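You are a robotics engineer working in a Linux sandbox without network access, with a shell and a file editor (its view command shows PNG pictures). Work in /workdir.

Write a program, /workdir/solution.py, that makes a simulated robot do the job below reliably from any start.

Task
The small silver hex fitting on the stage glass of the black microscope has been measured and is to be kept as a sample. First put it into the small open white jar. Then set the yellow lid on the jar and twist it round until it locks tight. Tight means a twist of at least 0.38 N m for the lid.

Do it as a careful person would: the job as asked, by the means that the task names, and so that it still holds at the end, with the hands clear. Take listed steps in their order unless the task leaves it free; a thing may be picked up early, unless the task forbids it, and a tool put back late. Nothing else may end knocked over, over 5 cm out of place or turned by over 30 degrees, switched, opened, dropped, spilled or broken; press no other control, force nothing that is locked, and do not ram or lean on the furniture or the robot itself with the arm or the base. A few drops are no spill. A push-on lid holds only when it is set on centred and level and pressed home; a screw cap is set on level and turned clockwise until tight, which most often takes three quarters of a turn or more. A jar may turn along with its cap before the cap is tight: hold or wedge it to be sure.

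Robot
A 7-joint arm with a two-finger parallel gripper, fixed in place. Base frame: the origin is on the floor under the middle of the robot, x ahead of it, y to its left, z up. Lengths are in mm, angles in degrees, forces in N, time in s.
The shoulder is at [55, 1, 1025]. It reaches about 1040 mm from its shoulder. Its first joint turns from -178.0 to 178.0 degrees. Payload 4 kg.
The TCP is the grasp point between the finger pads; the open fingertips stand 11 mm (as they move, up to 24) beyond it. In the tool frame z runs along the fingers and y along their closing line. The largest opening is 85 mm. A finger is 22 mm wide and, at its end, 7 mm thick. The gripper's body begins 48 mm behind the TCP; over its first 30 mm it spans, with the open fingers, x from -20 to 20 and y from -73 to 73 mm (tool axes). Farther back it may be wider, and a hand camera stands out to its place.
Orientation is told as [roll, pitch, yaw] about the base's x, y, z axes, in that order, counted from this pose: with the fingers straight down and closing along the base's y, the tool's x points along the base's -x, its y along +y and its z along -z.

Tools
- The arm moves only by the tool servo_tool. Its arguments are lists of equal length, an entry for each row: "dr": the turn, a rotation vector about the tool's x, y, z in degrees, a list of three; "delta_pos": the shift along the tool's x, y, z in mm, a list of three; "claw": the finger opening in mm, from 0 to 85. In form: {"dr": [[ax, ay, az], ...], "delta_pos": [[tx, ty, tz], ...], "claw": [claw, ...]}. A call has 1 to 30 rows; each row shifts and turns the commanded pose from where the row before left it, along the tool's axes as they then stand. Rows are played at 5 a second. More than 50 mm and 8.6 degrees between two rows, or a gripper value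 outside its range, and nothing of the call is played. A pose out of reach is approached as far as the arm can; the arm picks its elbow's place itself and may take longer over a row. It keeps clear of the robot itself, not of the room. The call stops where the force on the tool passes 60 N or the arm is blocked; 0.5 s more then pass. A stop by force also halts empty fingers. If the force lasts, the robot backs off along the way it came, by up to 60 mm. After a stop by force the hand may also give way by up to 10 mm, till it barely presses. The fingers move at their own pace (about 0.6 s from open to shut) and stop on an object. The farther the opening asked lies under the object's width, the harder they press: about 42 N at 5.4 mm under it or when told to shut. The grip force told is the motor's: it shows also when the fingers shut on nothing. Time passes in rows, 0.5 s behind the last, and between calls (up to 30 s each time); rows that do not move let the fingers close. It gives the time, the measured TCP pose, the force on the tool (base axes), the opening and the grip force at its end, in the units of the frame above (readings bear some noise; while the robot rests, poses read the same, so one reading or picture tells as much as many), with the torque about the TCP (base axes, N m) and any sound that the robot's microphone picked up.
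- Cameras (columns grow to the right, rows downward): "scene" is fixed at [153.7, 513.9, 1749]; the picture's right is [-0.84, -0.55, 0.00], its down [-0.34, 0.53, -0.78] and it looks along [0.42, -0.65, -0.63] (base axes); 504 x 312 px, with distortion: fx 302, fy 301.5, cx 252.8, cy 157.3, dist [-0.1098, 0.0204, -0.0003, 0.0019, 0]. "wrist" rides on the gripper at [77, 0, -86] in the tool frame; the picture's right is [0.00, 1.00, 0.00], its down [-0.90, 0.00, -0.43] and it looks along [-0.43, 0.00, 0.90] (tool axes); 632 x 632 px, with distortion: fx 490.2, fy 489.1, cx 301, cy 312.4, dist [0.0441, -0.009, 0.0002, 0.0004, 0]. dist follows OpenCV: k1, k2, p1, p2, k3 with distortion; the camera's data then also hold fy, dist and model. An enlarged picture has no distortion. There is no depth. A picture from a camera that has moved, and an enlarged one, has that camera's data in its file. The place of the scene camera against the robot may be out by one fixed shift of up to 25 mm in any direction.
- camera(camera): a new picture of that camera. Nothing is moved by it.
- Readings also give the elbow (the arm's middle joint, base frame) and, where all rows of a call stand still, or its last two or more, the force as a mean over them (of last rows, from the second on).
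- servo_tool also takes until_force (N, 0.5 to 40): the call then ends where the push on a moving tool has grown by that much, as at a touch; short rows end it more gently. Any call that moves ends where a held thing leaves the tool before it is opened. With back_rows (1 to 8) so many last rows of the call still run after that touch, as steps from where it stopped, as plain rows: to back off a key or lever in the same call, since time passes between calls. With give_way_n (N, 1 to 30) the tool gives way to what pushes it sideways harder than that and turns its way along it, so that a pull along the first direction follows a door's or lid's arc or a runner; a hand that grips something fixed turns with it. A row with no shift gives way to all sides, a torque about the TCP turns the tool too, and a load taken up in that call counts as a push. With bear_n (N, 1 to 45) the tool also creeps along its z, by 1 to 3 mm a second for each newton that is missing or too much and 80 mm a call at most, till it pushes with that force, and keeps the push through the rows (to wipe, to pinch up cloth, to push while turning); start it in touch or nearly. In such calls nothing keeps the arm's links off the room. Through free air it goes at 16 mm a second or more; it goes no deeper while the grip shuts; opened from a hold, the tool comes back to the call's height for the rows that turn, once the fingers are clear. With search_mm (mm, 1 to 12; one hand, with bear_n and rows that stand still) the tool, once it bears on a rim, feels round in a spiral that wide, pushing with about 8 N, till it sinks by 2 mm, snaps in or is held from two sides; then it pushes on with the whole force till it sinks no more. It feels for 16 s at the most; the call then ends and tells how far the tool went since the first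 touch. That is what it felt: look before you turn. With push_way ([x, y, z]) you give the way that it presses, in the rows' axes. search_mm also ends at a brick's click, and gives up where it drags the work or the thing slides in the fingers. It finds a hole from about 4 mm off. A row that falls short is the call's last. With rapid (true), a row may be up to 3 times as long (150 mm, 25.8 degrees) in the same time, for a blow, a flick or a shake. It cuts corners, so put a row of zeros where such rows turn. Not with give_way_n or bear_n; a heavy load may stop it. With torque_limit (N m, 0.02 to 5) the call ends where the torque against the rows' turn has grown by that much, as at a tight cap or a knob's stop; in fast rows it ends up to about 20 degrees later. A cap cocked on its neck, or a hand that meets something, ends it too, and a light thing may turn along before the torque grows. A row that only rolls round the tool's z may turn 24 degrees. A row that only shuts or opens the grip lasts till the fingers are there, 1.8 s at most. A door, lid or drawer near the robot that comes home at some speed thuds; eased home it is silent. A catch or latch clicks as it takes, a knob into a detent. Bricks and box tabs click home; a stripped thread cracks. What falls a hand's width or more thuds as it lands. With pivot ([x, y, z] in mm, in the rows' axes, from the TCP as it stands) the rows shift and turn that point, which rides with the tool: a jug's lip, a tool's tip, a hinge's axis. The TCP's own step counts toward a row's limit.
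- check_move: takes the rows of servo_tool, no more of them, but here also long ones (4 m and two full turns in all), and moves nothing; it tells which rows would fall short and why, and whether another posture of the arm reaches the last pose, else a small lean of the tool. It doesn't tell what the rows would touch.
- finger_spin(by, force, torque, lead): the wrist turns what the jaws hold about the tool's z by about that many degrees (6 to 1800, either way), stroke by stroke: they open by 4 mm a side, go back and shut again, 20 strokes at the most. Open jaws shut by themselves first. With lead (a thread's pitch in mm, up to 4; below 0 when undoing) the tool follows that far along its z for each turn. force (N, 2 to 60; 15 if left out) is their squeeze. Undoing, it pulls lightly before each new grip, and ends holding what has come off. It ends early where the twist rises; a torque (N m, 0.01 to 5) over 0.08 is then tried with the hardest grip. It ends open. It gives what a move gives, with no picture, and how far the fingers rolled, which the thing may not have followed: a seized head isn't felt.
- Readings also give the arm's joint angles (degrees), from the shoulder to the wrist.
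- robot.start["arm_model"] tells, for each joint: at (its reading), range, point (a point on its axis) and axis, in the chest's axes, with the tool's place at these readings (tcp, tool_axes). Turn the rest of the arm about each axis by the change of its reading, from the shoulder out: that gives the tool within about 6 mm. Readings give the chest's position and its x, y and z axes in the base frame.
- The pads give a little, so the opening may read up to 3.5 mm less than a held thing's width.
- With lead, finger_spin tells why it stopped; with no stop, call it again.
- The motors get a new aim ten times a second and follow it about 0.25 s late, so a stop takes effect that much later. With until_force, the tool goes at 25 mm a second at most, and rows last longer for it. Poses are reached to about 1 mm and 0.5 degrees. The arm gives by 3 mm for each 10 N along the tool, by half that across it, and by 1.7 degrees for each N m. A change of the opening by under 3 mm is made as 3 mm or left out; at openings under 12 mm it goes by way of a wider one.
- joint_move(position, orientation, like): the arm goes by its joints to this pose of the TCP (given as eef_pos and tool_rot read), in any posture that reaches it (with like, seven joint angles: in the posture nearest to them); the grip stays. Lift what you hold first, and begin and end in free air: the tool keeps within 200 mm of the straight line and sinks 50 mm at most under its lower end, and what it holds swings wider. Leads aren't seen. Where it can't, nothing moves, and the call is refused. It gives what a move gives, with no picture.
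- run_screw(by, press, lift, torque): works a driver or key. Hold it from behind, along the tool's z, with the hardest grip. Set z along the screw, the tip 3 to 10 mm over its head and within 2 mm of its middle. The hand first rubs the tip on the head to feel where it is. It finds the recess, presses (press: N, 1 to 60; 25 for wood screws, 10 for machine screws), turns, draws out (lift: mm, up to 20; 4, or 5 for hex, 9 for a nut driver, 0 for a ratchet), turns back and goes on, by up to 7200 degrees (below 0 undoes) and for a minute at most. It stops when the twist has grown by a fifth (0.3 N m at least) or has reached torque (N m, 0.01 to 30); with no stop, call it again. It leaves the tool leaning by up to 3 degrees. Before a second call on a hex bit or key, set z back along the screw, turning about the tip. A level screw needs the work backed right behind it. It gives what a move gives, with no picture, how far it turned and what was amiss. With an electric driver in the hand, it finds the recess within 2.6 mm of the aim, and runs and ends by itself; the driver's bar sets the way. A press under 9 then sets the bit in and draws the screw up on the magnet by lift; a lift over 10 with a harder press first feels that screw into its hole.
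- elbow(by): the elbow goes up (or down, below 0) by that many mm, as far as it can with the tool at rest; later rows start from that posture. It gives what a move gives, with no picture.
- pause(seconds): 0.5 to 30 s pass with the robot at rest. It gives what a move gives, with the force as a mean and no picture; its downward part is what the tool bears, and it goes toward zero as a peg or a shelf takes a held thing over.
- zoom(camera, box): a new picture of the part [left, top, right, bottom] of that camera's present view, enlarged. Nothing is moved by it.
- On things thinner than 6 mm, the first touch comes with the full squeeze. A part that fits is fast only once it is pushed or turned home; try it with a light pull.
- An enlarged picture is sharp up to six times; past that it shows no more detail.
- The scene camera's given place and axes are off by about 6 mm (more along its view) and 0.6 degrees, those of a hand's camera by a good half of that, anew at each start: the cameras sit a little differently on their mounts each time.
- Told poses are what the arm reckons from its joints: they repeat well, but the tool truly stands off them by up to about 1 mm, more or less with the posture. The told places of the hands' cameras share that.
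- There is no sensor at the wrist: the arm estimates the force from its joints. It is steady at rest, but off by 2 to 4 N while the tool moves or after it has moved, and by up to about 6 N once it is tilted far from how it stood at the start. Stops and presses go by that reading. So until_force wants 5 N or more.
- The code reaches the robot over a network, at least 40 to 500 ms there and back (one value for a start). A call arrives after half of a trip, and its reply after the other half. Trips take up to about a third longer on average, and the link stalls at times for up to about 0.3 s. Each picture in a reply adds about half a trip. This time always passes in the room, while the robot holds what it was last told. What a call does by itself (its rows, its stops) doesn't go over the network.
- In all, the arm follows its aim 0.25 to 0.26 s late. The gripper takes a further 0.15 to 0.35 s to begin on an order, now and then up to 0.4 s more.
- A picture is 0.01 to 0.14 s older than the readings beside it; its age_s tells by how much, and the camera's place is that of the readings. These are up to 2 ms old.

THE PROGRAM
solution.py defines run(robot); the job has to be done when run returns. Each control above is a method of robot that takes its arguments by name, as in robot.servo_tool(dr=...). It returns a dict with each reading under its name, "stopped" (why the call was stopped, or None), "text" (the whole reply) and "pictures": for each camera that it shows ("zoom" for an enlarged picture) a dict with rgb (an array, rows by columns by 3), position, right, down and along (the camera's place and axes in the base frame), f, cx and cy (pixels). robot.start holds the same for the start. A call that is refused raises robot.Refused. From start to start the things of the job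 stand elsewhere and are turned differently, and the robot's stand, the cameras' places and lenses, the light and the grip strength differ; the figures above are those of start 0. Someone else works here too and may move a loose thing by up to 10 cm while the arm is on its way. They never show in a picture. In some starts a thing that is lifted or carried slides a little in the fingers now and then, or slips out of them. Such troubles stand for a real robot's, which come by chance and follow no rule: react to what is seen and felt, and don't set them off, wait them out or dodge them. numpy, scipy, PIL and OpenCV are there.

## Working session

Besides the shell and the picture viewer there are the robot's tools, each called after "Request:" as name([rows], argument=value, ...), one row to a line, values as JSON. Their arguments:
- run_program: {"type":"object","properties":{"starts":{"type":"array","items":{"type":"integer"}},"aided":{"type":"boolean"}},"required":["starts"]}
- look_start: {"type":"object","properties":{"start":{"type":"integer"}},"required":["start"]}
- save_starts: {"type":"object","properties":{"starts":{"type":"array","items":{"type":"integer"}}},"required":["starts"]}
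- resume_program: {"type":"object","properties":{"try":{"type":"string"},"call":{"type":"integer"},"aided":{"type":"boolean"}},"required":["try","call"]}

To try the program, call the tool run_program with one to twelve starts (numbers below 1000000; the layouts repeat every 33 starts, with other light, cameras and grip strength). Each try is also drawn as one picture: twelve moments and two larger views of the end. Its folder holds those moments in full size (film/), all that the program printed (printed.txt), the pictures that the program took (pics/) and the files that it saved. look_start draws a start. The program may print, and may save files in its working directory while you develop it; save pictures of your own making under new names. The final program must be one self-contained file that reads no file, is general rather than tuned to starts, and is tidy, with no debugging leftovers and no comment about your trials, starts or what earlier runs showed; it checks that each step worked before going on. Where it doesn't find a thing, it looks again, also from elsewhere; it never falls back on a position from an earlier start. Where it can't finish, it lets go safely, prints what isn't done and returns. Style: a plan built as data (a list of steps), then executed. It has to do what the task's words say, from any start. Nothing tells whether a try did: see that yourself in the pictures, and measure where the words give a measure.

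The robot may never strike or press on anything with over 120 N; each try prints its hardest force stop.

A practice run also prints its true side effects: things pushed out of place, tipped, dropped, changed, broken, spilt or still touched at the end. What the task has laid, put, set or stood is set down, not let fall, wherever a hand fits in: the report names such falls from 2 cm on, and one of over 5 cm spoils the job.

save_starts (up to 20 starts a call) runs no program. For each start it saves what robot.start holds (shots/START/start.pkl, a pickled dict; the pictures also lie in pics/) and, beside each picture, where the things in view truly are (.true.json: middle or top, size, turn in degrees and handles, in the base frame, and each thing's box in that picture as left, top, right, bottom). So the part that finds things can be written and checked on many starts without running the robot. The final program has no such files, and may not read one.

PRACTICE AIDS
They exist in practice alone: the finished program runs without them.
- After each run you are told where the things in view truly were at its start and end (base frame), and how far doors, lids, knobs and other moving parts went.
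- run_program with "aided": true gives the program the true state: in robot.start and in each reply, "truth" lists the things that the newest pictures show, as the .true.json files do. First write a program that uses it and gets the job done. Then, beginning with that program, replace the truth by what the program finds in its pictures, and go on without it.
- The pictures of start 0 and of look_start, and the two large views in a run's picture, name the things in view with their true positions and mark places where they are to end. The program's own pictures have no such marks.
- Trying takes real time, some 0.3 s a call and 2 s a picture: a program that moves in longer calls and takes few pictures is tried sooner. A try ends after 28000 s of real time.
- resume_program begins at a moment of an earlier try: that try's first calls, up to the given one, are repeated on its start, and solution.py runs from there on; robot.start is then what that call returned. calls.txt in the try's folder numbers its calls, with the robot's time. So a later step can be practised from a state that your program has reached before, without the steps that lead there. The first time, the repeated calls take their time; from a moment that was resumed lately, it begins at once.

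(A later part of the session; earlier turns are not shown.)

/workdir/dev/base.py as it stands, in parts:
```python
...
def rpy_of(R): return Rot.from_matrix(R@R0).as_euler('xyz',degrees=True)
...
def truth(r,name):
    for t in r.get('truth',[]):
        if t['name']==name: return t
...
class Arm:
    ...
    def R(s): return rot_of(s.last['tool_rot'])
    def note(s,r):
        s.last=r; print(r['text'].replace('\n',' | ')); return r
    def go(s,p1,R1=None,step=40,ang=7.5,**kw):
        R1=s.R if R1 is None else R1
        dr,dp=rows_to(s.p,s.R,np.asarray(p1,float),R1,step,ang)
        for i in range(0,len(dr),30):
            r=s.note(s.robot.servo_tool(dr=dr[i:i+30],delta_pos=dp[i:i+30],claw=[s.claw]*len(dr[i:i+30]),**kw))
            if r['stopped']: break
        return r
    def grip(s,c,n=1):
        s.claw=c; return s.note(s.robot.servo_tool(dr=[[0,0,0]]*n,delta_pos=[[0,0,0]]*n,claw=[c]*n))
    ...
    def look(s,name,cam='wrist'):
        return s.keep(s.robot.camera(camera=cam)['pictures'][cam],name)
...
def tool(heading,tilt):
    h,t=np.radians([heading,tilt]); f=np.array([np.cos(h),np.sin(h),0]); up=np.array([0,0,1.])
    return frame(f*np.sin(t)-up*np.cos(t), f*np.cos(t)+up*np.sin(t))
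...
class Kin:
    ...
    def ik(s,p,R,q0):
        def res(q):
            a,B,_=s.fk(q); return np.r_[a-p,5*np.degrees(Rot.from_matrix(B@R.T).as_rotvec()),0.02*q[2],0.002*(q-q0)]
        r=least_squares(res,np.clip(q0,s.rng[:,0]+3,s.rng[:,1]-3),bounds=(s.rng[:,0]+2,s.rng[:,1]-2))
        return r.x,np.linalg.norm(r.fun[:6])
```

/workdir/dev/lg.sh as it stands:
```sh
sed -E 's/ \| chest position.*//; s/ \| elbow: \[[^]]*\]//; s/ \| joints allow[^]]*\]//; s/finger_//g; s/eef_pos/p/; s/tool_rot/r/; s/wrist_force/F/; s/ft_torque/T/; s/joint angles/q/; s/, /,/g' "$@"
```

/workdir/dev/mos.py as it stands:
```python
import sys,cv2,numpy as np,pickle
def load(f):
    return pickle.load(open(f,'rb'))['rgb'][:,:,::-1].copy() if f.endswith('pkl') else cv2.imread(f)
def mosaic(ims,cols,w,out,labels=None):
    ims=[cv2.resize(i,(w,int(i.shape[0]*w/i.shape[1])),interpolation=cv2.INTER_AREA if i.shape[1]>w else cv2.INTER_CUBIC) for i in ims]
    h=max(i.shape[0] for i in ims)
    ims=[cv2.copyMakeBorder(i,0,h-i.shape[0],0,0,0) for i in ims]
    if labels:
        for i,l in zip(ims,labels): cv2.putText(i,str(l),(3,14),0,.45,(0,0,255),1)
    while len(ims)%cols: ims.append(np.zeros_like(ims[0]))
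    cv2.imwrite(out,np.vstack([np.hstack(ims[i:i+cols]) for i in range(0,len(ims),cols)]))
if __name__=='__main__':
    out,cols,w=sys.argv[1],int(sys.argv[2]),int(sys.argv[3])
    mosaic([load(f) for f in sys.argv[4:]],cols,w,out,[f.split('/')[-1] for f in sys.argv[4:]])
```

```bash
cd /workdir; sh dev/lg.sh runs/009_start0/log.txt | cut -c1-300; python3 dev/mos.py pics/m.png 5 380 runs/009_start0/w[1-9].pkl; cat runs/009_start0/calls.txt | tail -5
```

```text
[ 8. -9. -0. 96.  0. 83. -3.] 0
t: 8.3 | p: [359.8,39.8,1150.5] | r: [-0.3,10.1,-175.3] | F: [0.3,-0.9,0.7] | T: [0.08,-0.08,-0.04] | gap: 85.1 | force: 0.1 | q: [4.4,-9.0,-2.5,96.3,-0.3,82.6,-2.1]
[('hex',[668.0,-235.0,1155.0],179.0,0,[1140.0,1170.0],None),('yel',[479.0,144.0,943.0],160.0,0,[914.0,972.0],None),('lid',[550.0,220.0,921.0],-90.0,0,[914.0,929.0],None)]
[-30.  -5.   1. 114. -55.  17.  61.] 0
t: 12.6 | p: [549.0,-203.0,1197.2] | r: [-0.1,61.9,165.2] | F: [0.1,-1.2,-0.3] | T: [0.1,0.05,0.1] | gap: 85.1 | force: 0.1 | q: [-22.9,-5.2,7.3,113.9,-52.9,16.8,59.7]
[('hex',[668.0,-235.0,1155.0],179.0,0,[1140.0,1170.0],None),('yel',[479.0,144.0,943.0],160.0,0,[914.0,972.0],None)]
t: 16.3 | p: [615.6,-124.4,1196.7] | r: [-0.4,63.0,114.3] | F: [2.5,-1.5,0.4] | T: [-0.04,0.59,-0.32] | gap: 85.1 | force: 0.1 | q: [-123.2,-45.4,-91.5,81.7,2.2,49.2,-56.0]
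t: 17.4 | p: [644.7,-181.4,1176.5] | r: [0.3,62.9,115.1] | F: [1.8,0.3,-0.2] | T: [-0.31,0.35,-0.2] | gap: 45.3 | force: 0.0 | q: [-133.2,-45.4,-97.2,81.0,1.1,42.8,-53.9]
t: 20.0 | p: [659.1,-215.6,1173.1] | r: [0.0,63.0,114.9] | F: [0.8,0.2,0.2] | T: [-0.13,0.25,-0.34] | gap: 45.3 | force: 0.0 | q: [-139.0,-45.5,-99.7,79.5,-0.4,40.1,-51.6]
t: 22.0 | p: [659.2,-215.5,1173.4] | r: [-0.2,63.0,114.8] | F: [0.8,0.0,0.9] | mean force: [0.78,-0.15,0.7] | T: [-0.12,0.24,-0.29] | gap: 20.5 | force: 42.2 | q: [-138.9,-45.4,-99.7,79.5,-0.4,40.1,-51.6]
t: 22.9 | p: [658.9,-215.8,1180.4] | r: [-0.3,62.9,114.7] | F: [0.6,-0.1,-0.2] | T: [-0.07,0.18,-0.25] | gap: 20.0 | force: 41.9 | q: [-139.2,-44.9,-99.6,78.5,-0.3,41.0,-51.1]
t: 24.1 | p: [633.4,-160.9,1181.0] | r: [0.8,63.4,115.8] | F: [0.5,0.2,-0.3] | T: [-0.14,0.36,-0.1] | gap: 20.0 | force: 41.7 | q: [-129.0,-46.0,-94.2,82.5,0.8,44.0,-54.1]
t: 26.8 | p: [619.9,99.1,1190.6] | r: [0.2,62.8,115.5] | F: [1.8,-1.4,0.2] | T: [0.1,0.42,-0.29] | gap: 20.0 | force: 42.0 | q: [-115.1,-55.7,-93.5,57.7,-1.0,78.9,-66.5]
[('hex',[629.0,79.0,1172.0],-180.0,1,[1157.0,1187.0],None),('yel',[479.0,144.0,943.0],160.0,0,[914.0,972.0],None)]
[  59.   25.    0.  114.   65.   75. -138.] 0
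13 22.9 s servo_tool
14 22.9 s camera
15 24.1 s servo_tool
16 26.8 s servo_tool
17 26.9 s camera
```

View /workdir/pics/m.png

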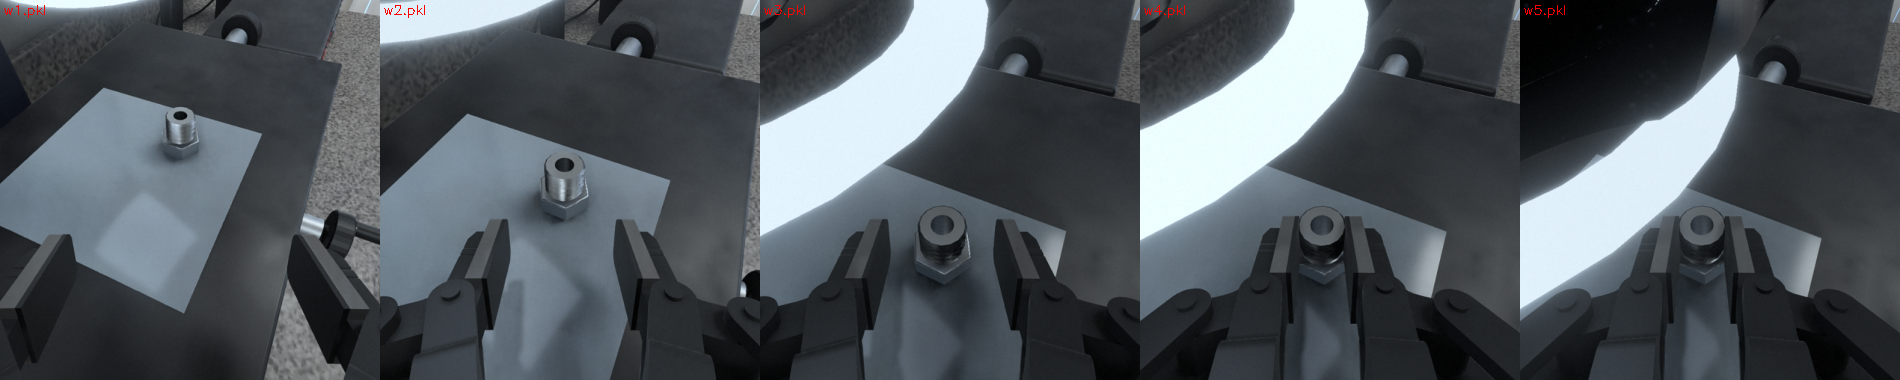

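```bash
cd /workdir; cat >> dev/base.py <<'E'
def setup(robot):
    import sys; sys.stdout=open('log.txt','w',buffering=1)
    a=Arm(robot); k=Kin(robot.start) if 'arm_model' in robot.start else None
    def jm(p1,R1,q0=np.array([5,0,0,90,0,60,0.])):
        p1=np.asarray(p1,float); q=k.ik(p1,R1,q0)[0] if k else q0
        a.note(robot.joint_move(position=p1.tolist(),orientation=rpy_of(R1).tolist(),like=q.tolist()))
    def tr():
        r=robot.camera(camera='scene'); print([(t['name'][:3],t['centre'],t.get('yaw'),t.get('tilt'),t.get('foot_top_z'),t.get('now')) for t in r['truth'] if t['name'][:3] in('hex','yel','lid')]); return r
    return a,jm,tr
E
cat > dev/e5.py <<'E'
def run(robot):
    a,jm,tr=setup(robot); a.claw=0; print(robot.start.keys())
    J=np.array([479,144,972.]); R=tool(-65,63)
    a.go([560,150,1150],R); a.go(J+[0,0,25+25]-15*R[:,2],R); a.look('w6')
    a.go(J+[0,0,25+5]-15*R[:,2],R); a.look('w7'); tr()
    a.go(J+[0,0,14]-15*R[:,2],R,step=3,until_force=5); a.look('w8'); tr()
    a.grip(26); a.look('w9'); tr()
    a.go(a.p+[0,0,100]); a.look('w10')
    a.claw=65; a.grip(65)
    L=np.array([550,220,929.]); R=tool(20,0)
    jm(L+[0,0,150],R,np.array([24,32,0,65,0,82,-4.])); a.look('w11')
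    a.go([550,220,914+3+19],R,until_force=8); a.grip(0); a.look('w12')
    a.go(a.p+[0,0,90]); a.look('w13'); tr()
    a.go([479,144,1010],tool(120,0)); a.look('w14'); tr()
E
cat dev/base.py dev/e5.py > solution.py
```

```text
(no output)
```

Request:
resume_program(try="runs/009_start0", call=17, aided=true)

```text
start 0: the program ran to its end; ended at 59 s after 26 calls; force stops 0; side effects: specimen jar yellow/cap is still touched; picture: runs/010_start0/film.png
truly, at the start (base frame, mm): hex fitting middle [668.0, -235.0, 1155.0], turned 179.0 degrees; yellow-lidded specimen jar middle [479.0, 144.0, 943.0], turned 160.0 degrees; measuring microscope lamp dial middle [541.0, -90.0, 978.0], turned to 180.0 degrees (shut 0.0, open 180.0); lid middle [550.0, 220.0, 921.0], turned -90.0 degrees; measuring microscope stage middle [690.0, -201.0, 1114.0], slid to 0.0 (shut -20.0, open 20.0); measuring microscope cross slide middle [689.0, -200.0, 1062.0], slid to 0.0 (shut -20.0, open 20.0)
truly, at the end (base frame, mm): hex fitting middle [464.0, 163.0, 933.0], turned -157.0 degrees; yellow-lidded specimen jar middle [469.0, 156.0, 943.0], turned 164.0 degrees; lid middle [478.0, 144.0, 995.0], turned 10.0 degrees; measuring microscope lamp dial middle [541.0, -90.0, 978.0], turned to 180.0 degrees (shut 0.0, open 180.0); third counter unit shallow drawer middle [630.0, 155.0, 766.0], slid to 0.0 (shut 0.0, open 394.0); micrometer case middle [650.0, 420.0, 926.0], turned -90.0 degrees; outside micrometer middle [650.0, 415.0, 935.0], turned -90.0 degrees; measuring microscope cross slide middle [689.0, -200.0, 1062.0], slid to 0.0 (shut -20.0, open 20.0); measuring microscope stage middle [690.0, -201.0, 1114.0], slid to 0.0 (shut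 -20.0, open 20.0); instrument case middle [900.0, 140.0, 944.0], turned -90.0 degrees; instrument case middle [850.0, 340.0, 927.0], turned -93.0 degrees
truly, parts that move: measuring microscope lamp dial turns from 0 (shut) to 180 (open) degrees: 180 at the start, 180 to 180 on the way, 180 at the end; measuring microscope stage slides from -20 (shut) to 20 (open) mm: 0 at the start, 0 to 0 on the way, 0 at the end; measuring microscope cross slide slides from -20 (shut) to 20 (open) mm: 0 at the start, 0 to 0 on the way, 0 at the end; measuring microscope head slides from 0 (shut) to 40 (open) mm: 10 at the start, 10 to 10 on the way, 10 at the end; fourth counter unit shallow drawer slides from 0 (shut) to 394 (open) mm: 0 at the start, 0 to 0 on the way, 0 at the end; third counter unit shallow drawer slides from 0 (shut) to 394 (open) mm: 0 at the start, 0 to 0 on the way, 0 at the end; measuring microscope front feed screw turns from -3600 (shut) to 3600 (open) degrees: 0 at the start, 0 to 0 on the way, 0 at the end; third counter unit medium drawer slides from 0 (shut) to 394 (open) mm: 0 at the start, 0 to 0 on the way, 0 at the end
```

```bash
cd /workdir; sh dev/lg.sh runs/010_start0/log.txt | cut -c1-230; python3 dev/mos.py pics/m.png 5 380 runs/010_start0/w[1-9].pkl runs/010_start0/w1?.pkl; cat runs/010_start0/calls.txt | tail -27 | tr '\n' ';'
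```

```text
dict_keys(['stopped','text','t','p','r','F','T','gap','force','q','elbow','chest position','chest axes','taken','truth','pictures','arm_model'])
t: 28.8 | p: [559.3,150.4,1149.5] | r: [-0.2,62.9,114.7] | F: [1.4,0.0,0.1] | T: [0.16,0.36,-0.29] | gap: 20.0 | force: 42.1 | q: [-104.0,-59.2,-91.0,65.9,-1.6,80.1,-71.9]
t: 30.2 | p: [473.9,156.1,1028.9] | r: [-0.4,63.1,114.6] | F: [0.3,-0.1,-0.8] | T: [-0.16,0.23,-0.18] | gap: 20.0 | force: 42.0 | q: [-89.4,-66.5,-92.8,88.9,-4.6,69.3,-81.6]
t: 31.1 | p: [473.9,156.4,1008.7] | r: [-0.3,63.0,114.6] | F: [0.2,-1.5,-0.7] | T: [-0.03,0.15,0.12] | gap: 20.0 | force: 41.9 | q: [-89.5,-68.3,-93.8,89.9,-6.0,68.0,-82.5]
[('hex',[483.0,137.0,990.0],-180.0,1,[975.0,1005.0],None),('yel',[479.0,144.0,943.0],160.0,0,[914.0,972.0],None),('lid',[550.0,220.0,921.0],-90.0,0,[914.0,929.0],None)]
t: 32.6 | p: [474.2,156.2,1005.4] | r: [-0.4,63.0,114.5] | F: [1.3,-0.3,1.1] | T: [-0.2,0.22,0.01] | gap: 20.0 | force: 41.9 | q: [-89.5,-68.6,-93.9,90.1,-6.3,67.8,-82.6]
[('hex',[483.0,137.0,987.0],-180.0,0,[972.0,1002.0],None),('yel',[479.0,144.0,943.0],160.0,0,[914.0,972.0],None),('lid',[550.0,220.0,921.0],-90.0,0,[914.0,929.0],None)]
t: 34.3 | p: [474.1,156.5,1005.5] | r: [0.3,63.0,115.2] | F: [2.0,-1.3,-0.1] | mean force: [1.79,-1.03,0.17] | T: [-0.25,0.23,-0.08] | gap: 26.0 | force: 0.1 | q: [-89.6,-68.6,-93.9,90.0,-6.2,67.9,-82.4]
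[('hex',[464.0,163.0,933.0],-157.0,0,[918.0,948.0],None),('yel',[469.0,156.0,943.0],164.0,0,[914.0,972.0],None),('lid',[550.0,220.0,921.0],-90.0,0,[914.0,929.0],None)]
t: 35.7 | p: [473.6,155.9,1106.0] | r: [0.2,62.9,115.2] | F: [0.5,-0.3,-0.5] | T: [-0.22,0.25,-0.23] | gap: 26.0 | force: 0.0 | q: [-89.6,-60.6,-88.4,82.7,-0.6,75.6,-76.5]
t: 37.0 | p: [473.3,156.0,1105.5] | r: [0.2,63.0,115.2] | F: [1.4,-0.5,-0.2] | mean force: [1.32,-0.47,-0.43] | T: [-0.23,0.29,-0.23] | gap: 65.1 | force: 0.0 | q: [-89.6,-60.7,-88.4,82.7,-0.6,75.6,-76.6]
t: 45.8 | p: [549.9,219.9,1078.7] | r: [-0.1,0.1,-159.9] | F: [1.0,-1.2,0.4] | T: [0.05,0.12,-0.1] | gap: 65.1 | force: 0.0 | q: [23.1,31.9,-1.8,57.0,0.9,91.0,-4.5]
t: 52.2 | p: [549.6,218.9,936.2] | r: [-0.1,0.1,-159.9] | F: [0.5,-1.0,0.8] | T: [0.04,0.01,-0.07] | gap: 65.1 | force: 0.1 | q: [22.7,35.8,-2.1,76.8,1.3,67.3,-4.8]
t: 53.9 | p: [550.0,219.2,936.3] | r: [-0.1,0.1,-159.9] | F: [0.7,-0.2,1.0] | mean force: [0.62,-0.45,0.97] | T: [-0.08,0.17,-0.06] | gap: 47.1 | force: 41.9 | q: [22.7,35.9,-2.1,76.7,1.3,67.4,-4.8]
t: 55.2 | p: [550.7,220.5,1027.0] | r: [0.0,0.0,-159.9] | F: [0.3,-0.4,-0.3] | T: [-0.05,-0.06,-0.27] | gap: 47.1 | force: 41.6 | q: [22.9,32.6,-2.2,65.2,1.2,82.2,-4.8]
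[('yel',[469.0,156.0,943.0],164.0,0,[914.0,972.0],None),('lid',[551.0,221.0,1012.0],-90.0,0,[1005.0,1020.0],None)]
t: 58.8 | p: [478.2,143.3,1009.7] | r: [-0.3,-0.3,-60.1] | F: [0.2,-1.5,0.4] | T: [0.23,0.05,0.04] | gap: 47.1 | force: 41.7 | q: [2.9,22.1,-23.3,87.8,9.4,72.2,92.3]
[('hex',[464.0,163.0,933.0],-157.0,0,[918.0,948.0],None),('yel',[469.0,156.0,943.0],164.0,0,[914.0,972.0],None),('lid',[478.0,144.0,995.0],10.0,1,[987.0,1003.0],None)]
17 26.9 s camera;18 28.8 s servo_tool;19 30.2 s servo_tool;20 30.3 s camera;21 31.1 s servo_tool;22 31.1 s camera;23 31.3 s camera;24 32.6 s servo_tool;25 32.7 s camera;26 32.8 s camera;27 34.3 s servo_tool;28 34.4 s camera;29 34.5 s camera;30 35.7 s servo_tool;31 35.8 s camera;32 37.0 s servo_tool;33 45.8 s joint_move;34 45.9 s camera;35 52.2 s servo_tool;36 53.9 s servo_tool;37 54.0 s camera;38 55.2 s servo_tool;39 55.2 s camera;40 55.4 s camera;41 58.8 s servo_tool;42 58.8 s camera;43 58.9 s camera;
```

View /workdir/pics/m.png

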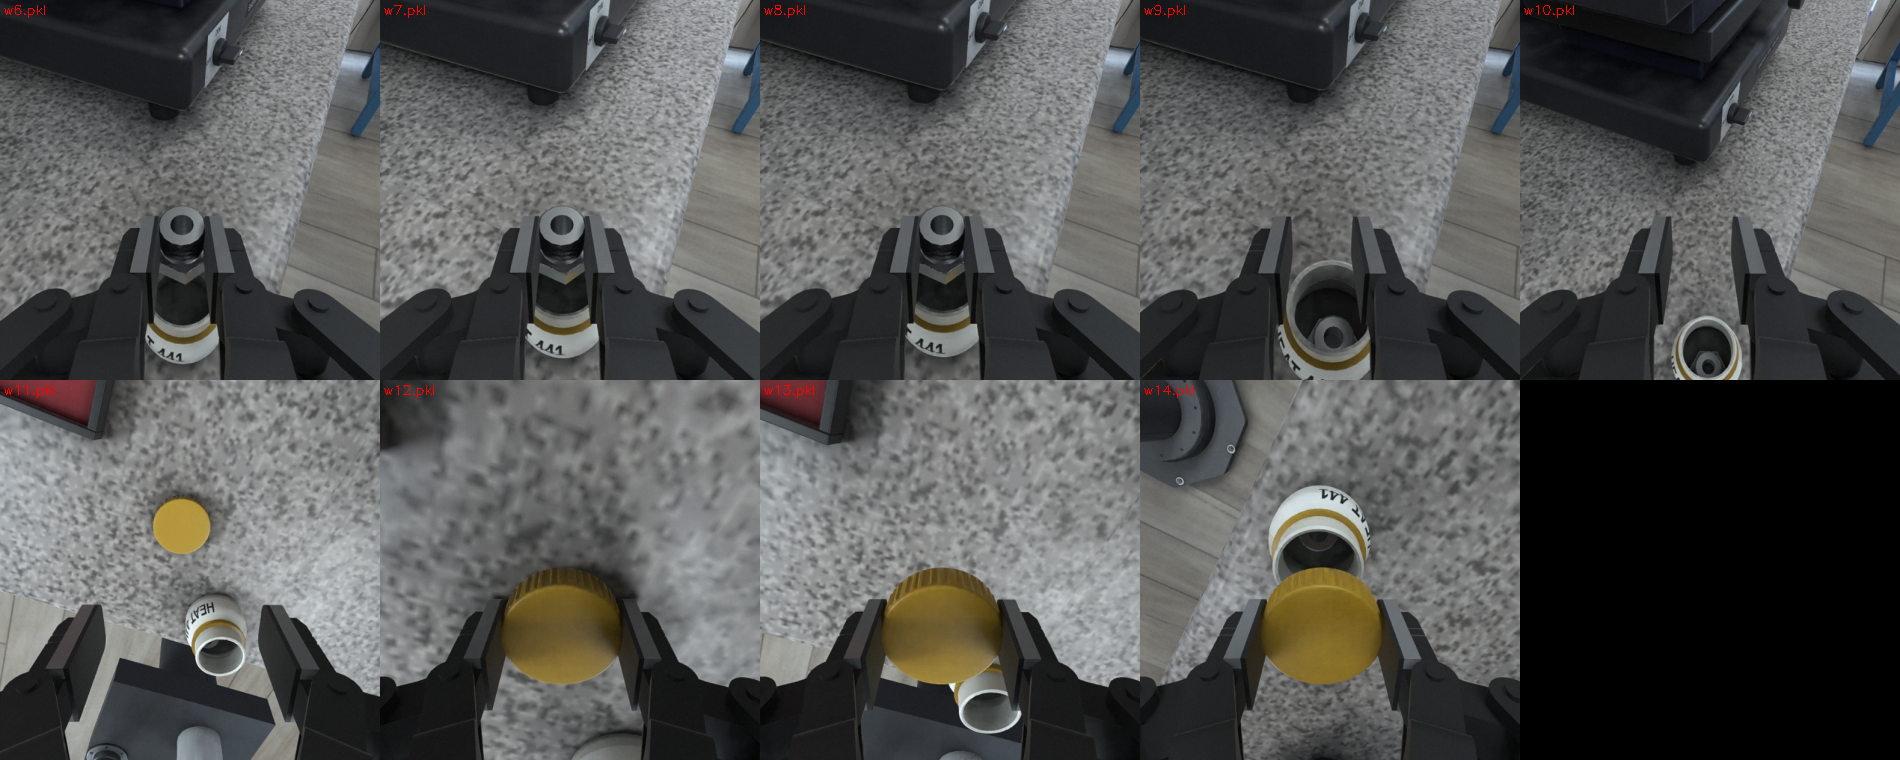

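```bash
cd /workdir; grep -o "t: 20.0.*" runs/009_start0/log.txt | cut -d'|' -f9-11; cat > dev/e6.py <<'E'
def run(robot):
    a,jm,tr=setup(robot); a.claw=0
    R=tool(170,0)
    a.go([469,156,1005],R); a.go([469,156,1003],R); tr()
    a.go([469,156,965],R,step=3,until_force=6); tr()
    for i in range(8):
        n=5
        r=a.note(robot.servo_tool(dr=[[0,0,7.5]]*n,delta_pos=[[0,0,0]]*n,claw=[0]*n,bear_n=30,torque_limit=0.6)); tr()
        if r['stopped']: break
    a.look('w1')
E
cat dev/base.py dev/e6.py > solution.py
```

```text
 elbow: [281.1, 210.1, 1315.1] | joints allow a turn about the tool's z of: [160.0, -270.0] | chest position: [-0.0, 0.0, 1024.8] 
```

Request:
resume_program(try="runs/010_start0", call=43, aided=true)

```text
start 0: the program ran to its end; ended at 76 s after 22 calls; force stops 0; side effects: specimen jar yellow/cap is still touched; picture: runs/011_start0/film.png
truly, at the start (base frame, mm): hex fitting middle [668.0, -235.0, 1155.0], turned 179.0 degrees; yellow-lidded specimen jar middle [479.0, 144.0, 943.0], turned 160.0 degrees; measuring microscope lamp dial middle [541.0, -90.0, 978.0], turned to 180.0 degrees (shut 0.0, open 180.0); lid middle [550.0, 220.0, 921.0], turned -90.0 degrees; measuring microscope stage middle [690.0, -201.0, 1114.0], slid to 0.0 (shut -20.0, open 20.0); measuring microscope cross slide middle [689.0, -200.0, 1062.0], slid to 0.0 (shut -20.0, open 20.0)
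truly, at the end (base frame, mm): yellow-lidded specimen jar middle [473.0, 155.0, 943.0], turned 112.0 degrees; lid middle [473.0, 156.0, 968.0], turned 121.0 degrees; measuring microscope lamp dial middle [541.0, -90.0, 978.0], turned to 180.0 degrees (shut 0.0, open 180.0); third counter unit shallow drawer middle [630.0, 155.0, 766.0], slid to 0.0 (shut 0.0, open 394.0); micrometer case middle [650.0, 420.0, 926.0], turned -90.0 degrees; outside micrometer middle [650.0, 415.0, 935.0], turned -90.0 degrees; instrument case middle [850.0, 340.0, 927.0], turned -93.0 degrees; measuring microscope cross slide middle [689.0, -200.0, 1062.0], slid to 0.0 (shut -20.0, open 20.0); measuring microscope front feed screw middle [524.0, -263.0, 1062.0], turned to 0.0 degrees (shut -3600.0, open 3600.0); instrument case middle [900.0, 140.0, 944.0], turned -90.0 degrees; measuring microscope stage middle [690.0, -201.0, 1114.0], slid to 0.0 (shut -20.0, open 20.0)
truly, parts that move: measuring microscope lamp dial turns from 0 (shut) to 180 (open) degrees: 180 at the start, 180 to 180 on the way, 180 at the end; measuring microscope stage slides from -20 (shut) to 20 (open) mm: 0 at the start, 0 to 0 on the way, 0 at the end; measuring microscope cross slide slides from -20 (shut) to 20 (open) mm: 0 at the start, 0 to 0 on the way, 0 at the end; measuring microscope head slides from 0 (shut) to 40 (open) mm: 10 at the start, 10 to 10 on the way, 10 at the end; measuring microscope front feed screw turns from -3600 (shut) to 3600 (open) degrees: 0 at the start, 0 to 0 on the way, 0 at the end; third counter unit shallow drawer slides from 0 (shut) to 394 (open) mm: 0 at the start, 0 to 0 on the way, 0 at the end; third counter unit medium drawer slides from 0 (shut) to 394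 (open) mm: 0 at the start, 0 to 0 on the way, 0 at the end
```

```bash
cd /workdir; sh dev/lg.sh runs/011_start0/log.txt | cut -c1-330
```

```text
t: 59.6 | p: [469.0,155.8,1004.1] | r: [0.2,0.0,-9.9] | F: [-0.3,-0.8,0.5] | T: [-0.08,0.02,-0.1] | gap: 46.7 | force: 42.0 | q: [-3.9,23.7,-35.7,89.4,14.1,71.4,136.2]
t: 60.4 | p: [469.3,156.9,1003.8] | r: [-0.1,0.3,-9.9] | F: [0.4,-0.8,0.4] | T: [-0.04,0.1,-0.11] | gap: 46.7 | force: 41.9 | q: [-3.5,24.1,-35.5,88.9,14.3,72.0,135.9]
[('hex',[464.0,163.0,933.0],-157.0,0,[918.0,948.0],None),('yel',[469.0,156.0,943.0],164.0,0,[914.0,972.0],None),('lid',[469.0,157.0,989.0],60.0,1,[981.0,997.0],None)]
t: 62.7 | p: [469.5,156.2,985.3] | r: [0.1,-0.2,-9.9] | F: [-0.1,-2.1,2.1] | T: [0.23,-0.16,0.03] | gap: 46.7 | force: 41.4 | q: [-3.5,24.7,-35.3,91.6,15.1,68.3,135.2]
[('hex',[465.0,164.0,933.0],-157.0,0,[918.0,948.0],None),('yel',[470.0,156.0,943.0],164.0,0,[914.0,972.0],None),('lid',[470.0,156.0,971.0],60.0,0,[963.0,978.0],None)]
t: 64.4 | p: [470.5,156.3,984.5] | r: [0.2,-0.2,-47.2] | F: [-3.5,-3.4,29.4] | T: [0.0,0.13,0.04] | gap: 46.7 | force: 42.4 | q: [2.3,23.3,-26.5,91.7,11.1,67.4,101.6]
[('hex',[466.0,165.0,933.0],-160.0,0,[918.0,948.0],None),('yel',[471.0,157.0,943.0],161.0,0,[914.0,972.0],None),('lid',[471.0,157.0,970.0],23.0,0,[963.0,978.0],None)]
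t: 66.0 | p: [470.9,156.4,984.1] | r: [0.3,0.0,-84.8] | F: [-3.5,-2.2,30.2] | T: [-0.25,0.45,-0.06] | gap: 46.7 | force: 42.2 | q: [8.1,22.2,-17.9,91.9,7.4,66.8,67.6]
[('hex',[467.0,165.0,933.0],-160.0,0,[918.0,948.0],None),('yel',[471.0,157.0,943.0],160.0,0,[914.0,972.0],None),('lid',[471.0,157.0,970.0],-14.0,0,[962.0,977.0],None)]
t: 67.7 | p: [471.2,156.9,983.6] | r: [0.3,0.2,-122.1] | F: [-2.0,-1.4,28.7] | T: [-0.27,0.51,0.01] | gap: 46.7 | force: 41.5 | q: [13.9,21.4,-9.7,92.2,4.0,66.4,33.3]
[('hex',[467.0,165.0,933.0],-161.0,0,[918.0,948.0],None),('yel',[471.0,157.0,943.0],160.0,0,[914.0,972.0],None),('lid',[471.0,157.0,969.0],-52.0,0,[962.0,977.0],None)]
t: 69.4 | p: [471.7,157.1,983.1] | r: [0.0,0.9,-159.9] | F: [-1.6,-2.2,31.1] | T: [0.04,0.37,0.05] | gap: 46.7 | force: 42.2 | q: [19.6,20.7,-1.6,92.9,0.7,65.5,-1.3]
[('hex',[468.0,165.0,933.0],-162.0,0,[918.0,948.0],None),('yel',[472.0,157.0,943.0],159.0,0,[914.0,972.0],None),('lid',[472.0,157.0,969.0],-90.0,0,[961.0,977.0],None)]
t: 71.0 | p: [472.0,156.8,982.6] | r: [-0.3,0.9,162.6] | F: [-0.7,-1.4,29.2] | T: [0.07,0.1,-0.06] | gap: 46.7 | force: 41.9 | q: [25.5,20.6,6.4,93.2,-2.2,65.5,-36.1]
[('hex',[468.0,165.0,933.0],-163.0,0,[918.0,948.0],None),('yel',[472.0,157.0,943.0],158.0,0,[913.0,972.0],None),('lid',[472.0,157.0,969.0],-127.0,0,[961.0,976.0],None)]
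t: 72.7 | p: [472.0,156.6,982.2] | r: [-0.8,0.5,125.0] | F: [-0.6,-1.3,29.7] | T: [-0.18,0.18,-0.18] | gap: 46.7 | force: 41.8 | q: [31.2,20.7,14.4,93.5,-5.3,65.6,-70.6]
[('hex',[468.0,165.0,933.0],-164.0,1,[918.0,948.0],None),('yel',[472.0,157.0,943.0],157.0,1,[913.0,972.0],None),('lid',[472.0,157.0,968.0],-165.0,1,[960.0,976.0],None)]
t: 74.4 | p: [472.7,155.8,982.0] | r: [-0.9,-0.4,87.7] | F: [0.6,-2.4,29.1] | T: [-0.22,0.31,-0.04] | gap: 46.7 | force: 41.8 | q: [36.6,21.2,22.6,93.7,-8.9,65.9,-104.3]
[('hex',[471.0,164.0,933.0],-172.0,1,[917.0,948.0],None),('yel',[473.0,156.0,943.0],149.0,1,[913.0,972.0],None),('lid',[473.0,156.0,968.0],158.0,1,[960.0,976.0],None)]
t: 76.0 | p: [472.9,155.5,981.9] | r: [-0.4,-1.0,50.2] | F: [-1.1,-2.5,31.1] | T: [-0.16,0.1,0.18] | gap: 46.7 | force: 42.0 | q: [42.5,22.0,31.1,94.1,-12.5,66.3,-138.2]
[('hex',[476.0,164.0,933.0],151.0,0,[918.0,948.0],None),('yel',[473.0,155.0,943.0],112.0,0,[913.0,972.0],None),('lid',[473.0,155.0,968.0],121.0,1,[960.0,976.0],None)]
```

```bash
cd /workdir; tail -12 runs/011_start0/calls.txt | tr '\n' ';'; cat > dev/e7.py <<'E'
def run(robot):
    a,jm,tr=setup(robot); a.claw=0
    def turn(d,n,**kw): return a.note(robot.servo_tool(dr=[[0,0,d/n]]*n,delta_pos=[[0,0,0]]*n,claw=[0]*n,**kw))
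    turn(0,4,bear_n=45)
    for i in range(9):
        turn(8,4,bear_n=45); a.note(robot.pause(seconds=1)); tr()
    a.grip(60); a.note(robot.pause(seconds=1)); tr()
    a.look('w1')
E
cat dev/base.py dev/e7.py > solution.py
```

```text
54 67.8 s camera;55 69.4 s servo_tool;56 69.4 s camera;57 71.0 s servo_tool;58 71.1 s camera;59 72.7 s servo_tool;60 72.8 s camera;61 74.4 s servo_tool;62 74.4 s camera;63 76.0 s servo_tool;64 76.1 s camera;65 76.2 s camera;
```

Request:
resume_program(try="runs/011_start0", call=60, aided=true)

```text
start 0: the program ran to its end; ended at 105 s after 32 calls; force stops 0; side effects: none; picture: runs/012_start0/film.png
truly, at the start (base frame, mm): hex fitting middle [668.0, -235.0, 1155.0], turned 179.0 degrees; yellow-lidded specimen jar middle [479.0, 144.0, 943.0], turned 160.0 degrees; measuring microscope lamp dial middle [541.0, -90.0, 978.0], turned to 180.0 degrees (shut 0.0, open 180.0); lid middle [550.0, 220.0, 921.0], turned -90.0 degrees; measuring microscope stage middle [690.0, -201.0, 1114.0], slid to 0.0 (shut -20.0, open 20.0); measuring microscope cross slide middle [689.0, -200.0, 1062.0], slid to 0.0 (shut -20.0, open 20.0)
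truly, at the end (base frame, mm): yellow-lidded specimen jar middle [475.0, 157.0, 943.0], turned 126.0 degrees; lid middle [475.0, 157.0, 968.0], turned 133.0 degrees; third counter unit shallow drawer middle [630.0, 155.0, 766.0], slid to 0.0 (shut 0.0, open 394.0); micrometer case middle [650.0, 420.0, 926.0], turned -90.0 degrees; outside micrometer middle [650.0, 415.0, 935.0], turned -90.0 degrees; instrument case middle [850.0, 340.0, 927.0], turned -93.0 degrees; instrument case middle [900.0, 140.0, 944.0], turned -90.0 degrees; measuring microscope cross slide middle [689.0, -200.0, 1062.0], slid to 0.0 (shut -20.0, open 20.0); measuring microscope front feed screw middle [524.0, -263.0, 1062.0], turned to 0.0 degrees (shut -3600.0, open 3600.0); measuring microscope stage middle [690.0, -201.0, 1114.0], slid to 0.0 (shut -20.0, open 20.0)
truly, parts that move: measuring microscope lamp dial turns from 0 (shut) to 180 (open) degrees: 180 at the start, 180 to 180 on the way, 180 at the end; measuring microscope stage slides from -20 (shut) to 20 (open) mm: 0 at the start, 0 to 0 on the way, 0 at the end; measuring microscope cross slide slides from -20 (shut) to 20 (open) mm: 0 at the start, 0 to 0 on the way, 0 at the end; third counter unit shallow drawer slides from 0 (shut) to 394 (open) mm: 0 at the start, 0 to 0 on the way, 0 at the end; measuring microscope front feed screw turns from -3600 (shut) to 3600 (open) degrees: 0 at the start, 0 to 0 on the way, 0 at the end
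```

```bash
cd /workdir; sh dev/lg.sh runs/012_start0/log.txt | sed -E "s/\('hex[^)]*\),//; s/ \| q: [^|]*//" | cut -c1-330
```

```text
t: 74.2 | p: [472.4,157.1,981.7] | r: [-1.3,0.5,124.9] | F: [-2.7,-3.1,45.0] | mean force: [-2.37,-2.86,42.28] | T: [-0.07,0.43,-0.2] | gap: 47.1 | force: 41.9
t: 75.5 | p: [472.9,157.1,981.2] | r: [-1.5,0.1,117.4] | F: [-3.2,-1.0,45.1] | T: [-0.05,0.3,-0.18] | gap: 47.1 | force: 41.7
t: 77.1 | p: [473.5,157.1,981.3] | r: [-1.6,0.1,117.4] | F: [-2.5,-0.9,45.0] | mean force: [-2.86,-0.91,45.13] | T: [-0.05,0.27,-0.2] | gap: 47.1 | force: 41.9
[('yel',[474.0,157.0,943.0],157.0,0,[913.0,972.0],None),('lid',[474.0,157.0,968.0],-172.0,0,[960.0,976.0],None)]
t: 78.6 | p: [473.8,157.2,980.8] | r: [-1.5,0.0,109.2] | F: [-2.4,-0.5,43.4] | T: [-0.24,0.0,-0.1] | gap: 47.1 | force: 42.4
t: 80.1 | p: [474.0,157.3,980.8] | r: [-1.5,0.0,109.1] | F: [-2.2,-0.3,43.6] | mean force: [-2.32,-0.41,43.53] | T: [-0.24,-0.02,-0.12] | gap: 47.1 | force: 41.3
[('yel',[474.0,157.0,943.0],156.0,0,[913.0,972.0],None),('lid',[474.0,157.0,968.0],180.0,0,[960.0,976.0],None)]
t: 81.6 | p: [474.5,157.3,979.2] | r: [-1.5,-0.5,101.4] | F: [-2.4,-0.6,42.9] | T: [-0.1,-0.09,0.1] | gap: 47.1 | force: 41.7
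t: 83.2 | p: [474.6,157.4,979.0] | r: [-1.5,-0.5,101.3] | F: [-1.8,-1.1,42.8] | mean force: [-1.95,-1.15,42.91] | T: [-0.09,-0.05,0.07] | gap: 47.1 | force: 41.6
[('yel',[475.0,158.0,943.0],155.0,0,[913.0,972.0],None),('lid',[475.0,157.0,968.0],173.0,0,[960.0,976.0],None)]
t: 84.7 | p: [474.7,157.2,977.2] | r: [-1.6,-0.7,93.5] | F: [1.5,-0.8,43.6] | T: [0.02,0.34,0.04] | gap: 47.1 | force: 41.1
t: 86.2 | p: [474.7,157.2,977.1] | r: [-1.5,-0.8,93.3] | F: [1.1,-0.9,43.7] | mean force: [1.19,-0.92,43.7] | T: [0.03,0.32,-0.04] | gap: 46.7 | force: 40.9
[('yel',[475.0,157.0,943.0],154.0,0,[913.0,972.0],None),('lid',[475.0,157.0,968.0],166.0,0,[960.0,976.0],None)]
t: 87.7 | p: [474.5,157.4,974.9] | r: [-1.3,-1.0,85.4] | F: [0.5,0.1,43.0] | T: [0.01,0.08,0.06] | gap: 46.7 | force: 39.8
t: 89.2 | p: [474.4,157.4,974.8] | r: [-1.2,-1.0,85.1] | F: [0.3,-0.1,43.4] | mean force: [0.34,0.03,43.26] | T: [0.04,0.09,-0.04] | gap: 46.7 | force: 40.0
[('yel',[475.0,157.0,943.0],152.0,0,[913.0,972.0],None),('lid',[474.0,157.0,968.0],160.0,0,[960.0,975.0],None)]
t: 90.7 | p: [474.0,157.3,972.0] | r: [-1.0,-0.7,77.4] | F: [-0.2,-1.8,42.6] | T: [0.18,0.05,0.18] | gap: 46.5 | force: 38.9
t: 92.3 | p: [474.0,157.3,972.0] | r: [-1.0,-0.8,77.0] | F: [-0.3,-1.7,42.9] | mean force: [-0.26,-1.71,42.83] | T: [0.2,0.05,0.05] | gap: 46.5 | force: 39.1
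[('yel',[474.0,157.0,943.0],148.0,0,[913.0,972.0],None),('lid',[474.0,157.0,968.0],155.0,0,[960.0,976.0],None)]
t: 93.8 | p: [474.3,156.4,970.7] | r: [-0.6,-1.1,69.6] | F: [-1.8,-2.1,44.6] | T: [0.15,0.05,0.17] | gap: 46.5 | force: 39.4
t: 95.4 | p: [474.2,156.4,970.7] | r: [-0.6,-1.2,69.1] | F: [-0.8,-1.8,43.3] | mean force: [-0.8,-1.84,43.22] | T: [0.18,0.2,-0.01] | gap: 46.5 | force: 39.5
[('yel',[474.0,156.0,943.0],142.0,1,[913.0,972.0],None),('lid',[474.0,156.0,968.0],148.0,1,[960.0,976.0],None)]
t: 96.9 | p: [474.3,155.9,970.3] | r: [-0.4,-1.2,61.5] | F: [-0.5,-1.8,44.7] | T: [0.2,0.26,0.06] | gap: 46.5 | force: 40.2
t: 98.4 | p: [474.4,156.0,970.3] | r: [-0.4,-1.2,61.2] | F: [-0.4,-1.6,44.9] | mean force: [-0.54,-1.67,44.9] | T: [0.21,0.27,-0.04] | gap: 46.5 | force: 39.9
[('yel',[474.0,156.0,943.0],134.0,0,[913.0,972.0],None),('lid',[474.0,156.0,968.0],141.0,0,[960.0,976.0],None)]
t: 99.9 | p: [474.4,156.0,970.2] | r: [-0.1,-1.3,53.5] | F: [-2.6,-1.8,45.7] | T: [-0.1,0.2,0.08] | gap: 46.5 | force: 40.1
t: 101.5 | p: [474.5,156.2,970.2] | r: [-0.3,-1.4,53.2] | F: [-0.6,-1.8,45.3] | mean force: [-1.83,-1.66,45.44] | T: [-0.09,0.16,-0.06] | gap: 46.5 | force: 39.5
[('yel',[474.0,156.0,943.0],126.0,0,[914.0,972.0],None),('lid',[474.0,156.0,968.0],133.0,0,[960.0,976.0],None)]
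t: 103.5 | p: [474.9,156.9,970.7] | r: [-0.2,-1.3,53.2] | F: [0.5,-1.4,0.7] | mean force: [0.46,-1.51,0.89] | T: [0.11,0.11,-0.08] | gap: 60.5 | force: 0.0
t: 105.1 | p: [474.9,156.9,970.9] | r: [-0.2,-1.4,53.2] | F: [0.3,-1.4,0.8] | mean force: [0.42,-1.54,0.78] | T: [0.11,0.08,-0.08] | gap: 60.5 | force: 0.0
[('yel',[475.0,157.0,943.0],126.0,0,[914.0,972.0],None),('lid',[475.0,157.0,968.0],133.0,0,[961.0,976.0],None)]
```

```bash
cd /workdir; cat > dev/e8.py <<'E'
def run(robot):
    a,jm,tr=setup(robot); a.claw=0
    def turn(d,n,claw=0,**kw):
        y0=a.last['tool_rot'][2]; T0=a.last['ft_torque'][2]
        r=a.last=robot.servo_tool(dr=[[0,0,d/n]]*n,delta_pos=[[0,0,0]]*n,claw=[claw]*n,**kw)
        print(d,n,kw,'turned %.1f'%((y0-r['tool_rot'][2]+180)%360-180),'z',r['eef_pos'][2],'F',r['wrist_force'][2],'Tz',T0,r['ft_torque'][2],'gap',r['finger_gap'],r['stopped'],[l for l in r['text'].split('\n') if 'torque' in l and not l.startswith('ft_') or 'sound' in l])
        return r
    def rel():
        r=robot.camera(camera='scene'); j=truth(r,'yellow-lidded specimen jar'); l=truth(r,'lid')
        if j and l: print('   jar',j['centre'],j['yaw'],'lid',l['yaw'],'rel',(l['yaw']-j['yaw']+180)%360-180); return np.array(l['centre'])
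    c=rel(); a.grip(62)
    for lim in (.3,.2,.15,.1,.05):
        for i in range(3):
            turn(-30,4,62); turn(30,4,62,torque_limit=lim)
    for N in (20,35,45):
        for lim in (.5,.4,.3,.2):
            a.grip(62); c=rel(); a.go([c[0],c[1],983],tool(0,0)); a.grip(0)
            turn(0,3,bear_n=N); turn(30,4,bear_n=N,torque_limit=lim)
    rel(); a.grip(62)
E
cat dev/base.py dev/e8.py > solution.py
```

```text
(no output)
```

Request:
resume_program(try="runs/011_start0", call=64, aided=true)

```text
start 0: the program ran to its end; ended at 210 s after 106 calls; force stops 0; side effects: none; picture: runs/013_start0/film.png
truly, at the start (base frame, mm): hex fitting middle [668.0, -235.0, 1155.0], turned 179.0 degrees; yellow-lidded specimen jar middle [479.0, 144.0, 943.0], turned 160.0 degrees; measuring microscope lamp dial middle [541.0, -90.0, 978.0], turned to 180.0 degrees (shut 0.0, open 180.0); lid middle [550.0, 220.0, 921.0], turned -90.0 degrees; measuring microscope stage middle [690.0, -201.0, 1114.0], slid to 0.0 (shut -20.0, open 20.0); measuring microscope cross slide middle [689.0, -200.0, 1062.0], slid to 0.0 (shut -20.0, open 20.0)
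truly, at the end (base frame, mm): yellow-lidded specimen jar middle [521.0, 152.0, 943.0], turned -170.0 degrees; lid middle [521.0, 152.0, 968.0], turned -164.0 degrees; third counter unit shallow drawer middle [630.0, 155.0, 766.0], slid to 0.0 (shut 0.0, open 394.0); measuring microscope lamp dial middle [541.0, -90.0, 978.0], turned to 180.0 degrees (shut 0.0, open 180.0); micrometer case middle [650.0, 420.0, 926.0], turned -90.0 degrees; outside micrometer middle [650.0, 415.0, 935.0], turned -90.0 degrees; instrument case middle [900.0, 140.0, 944.0], turned -90.0 degrees; instrument case middle [850.0, 340.0, 927.0], turned -93.0 degrees; measuring microscope cross slide middle [689.0, -200.0, 1062.0], slid to 0.0 (shut -20.0, open 20.0); measuring microscope stage middle [690.0, -201.0, 1114.0], slid to 0.0 (shut -20.0, open 20.0); measuring microscope front feed screw middle [524.0, -263.0, 1062.0], turned to 0.0 degrees (shut -3600.0, open 3600.0)
truly, parts that move: measuring microscope lamp dial turns from 0 (shut) to 180 (open) degrees: 180 at the start, 180 to 180 on the way, 180 at the end; measuring microscope stage slides from -20 (shut) to 20 (open) mm: 0 at the start, 0 to 0 on the way, 0 at the end; measuring microscope cross slide slides from -20 (shut) to 20 (open) mm: 0 at the start, 0 to 0 on the way, 0 at the end; third counter unit shallow drawer slides from 0 (shut) to 394 (open) mm: 0 at the start, 0 to 0 on the way, 0 at the end; measuring microscope front feed screw turns from -3600 (shut) to 3600 (open) degrees: 0 at the start, 0 to 0 on the way, 0 at the end; third counter unit medium drawer slides from 0 (shut) to 394 (open) mm: 0 at the start, 0 to 0 on the way, 0 at the end
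```

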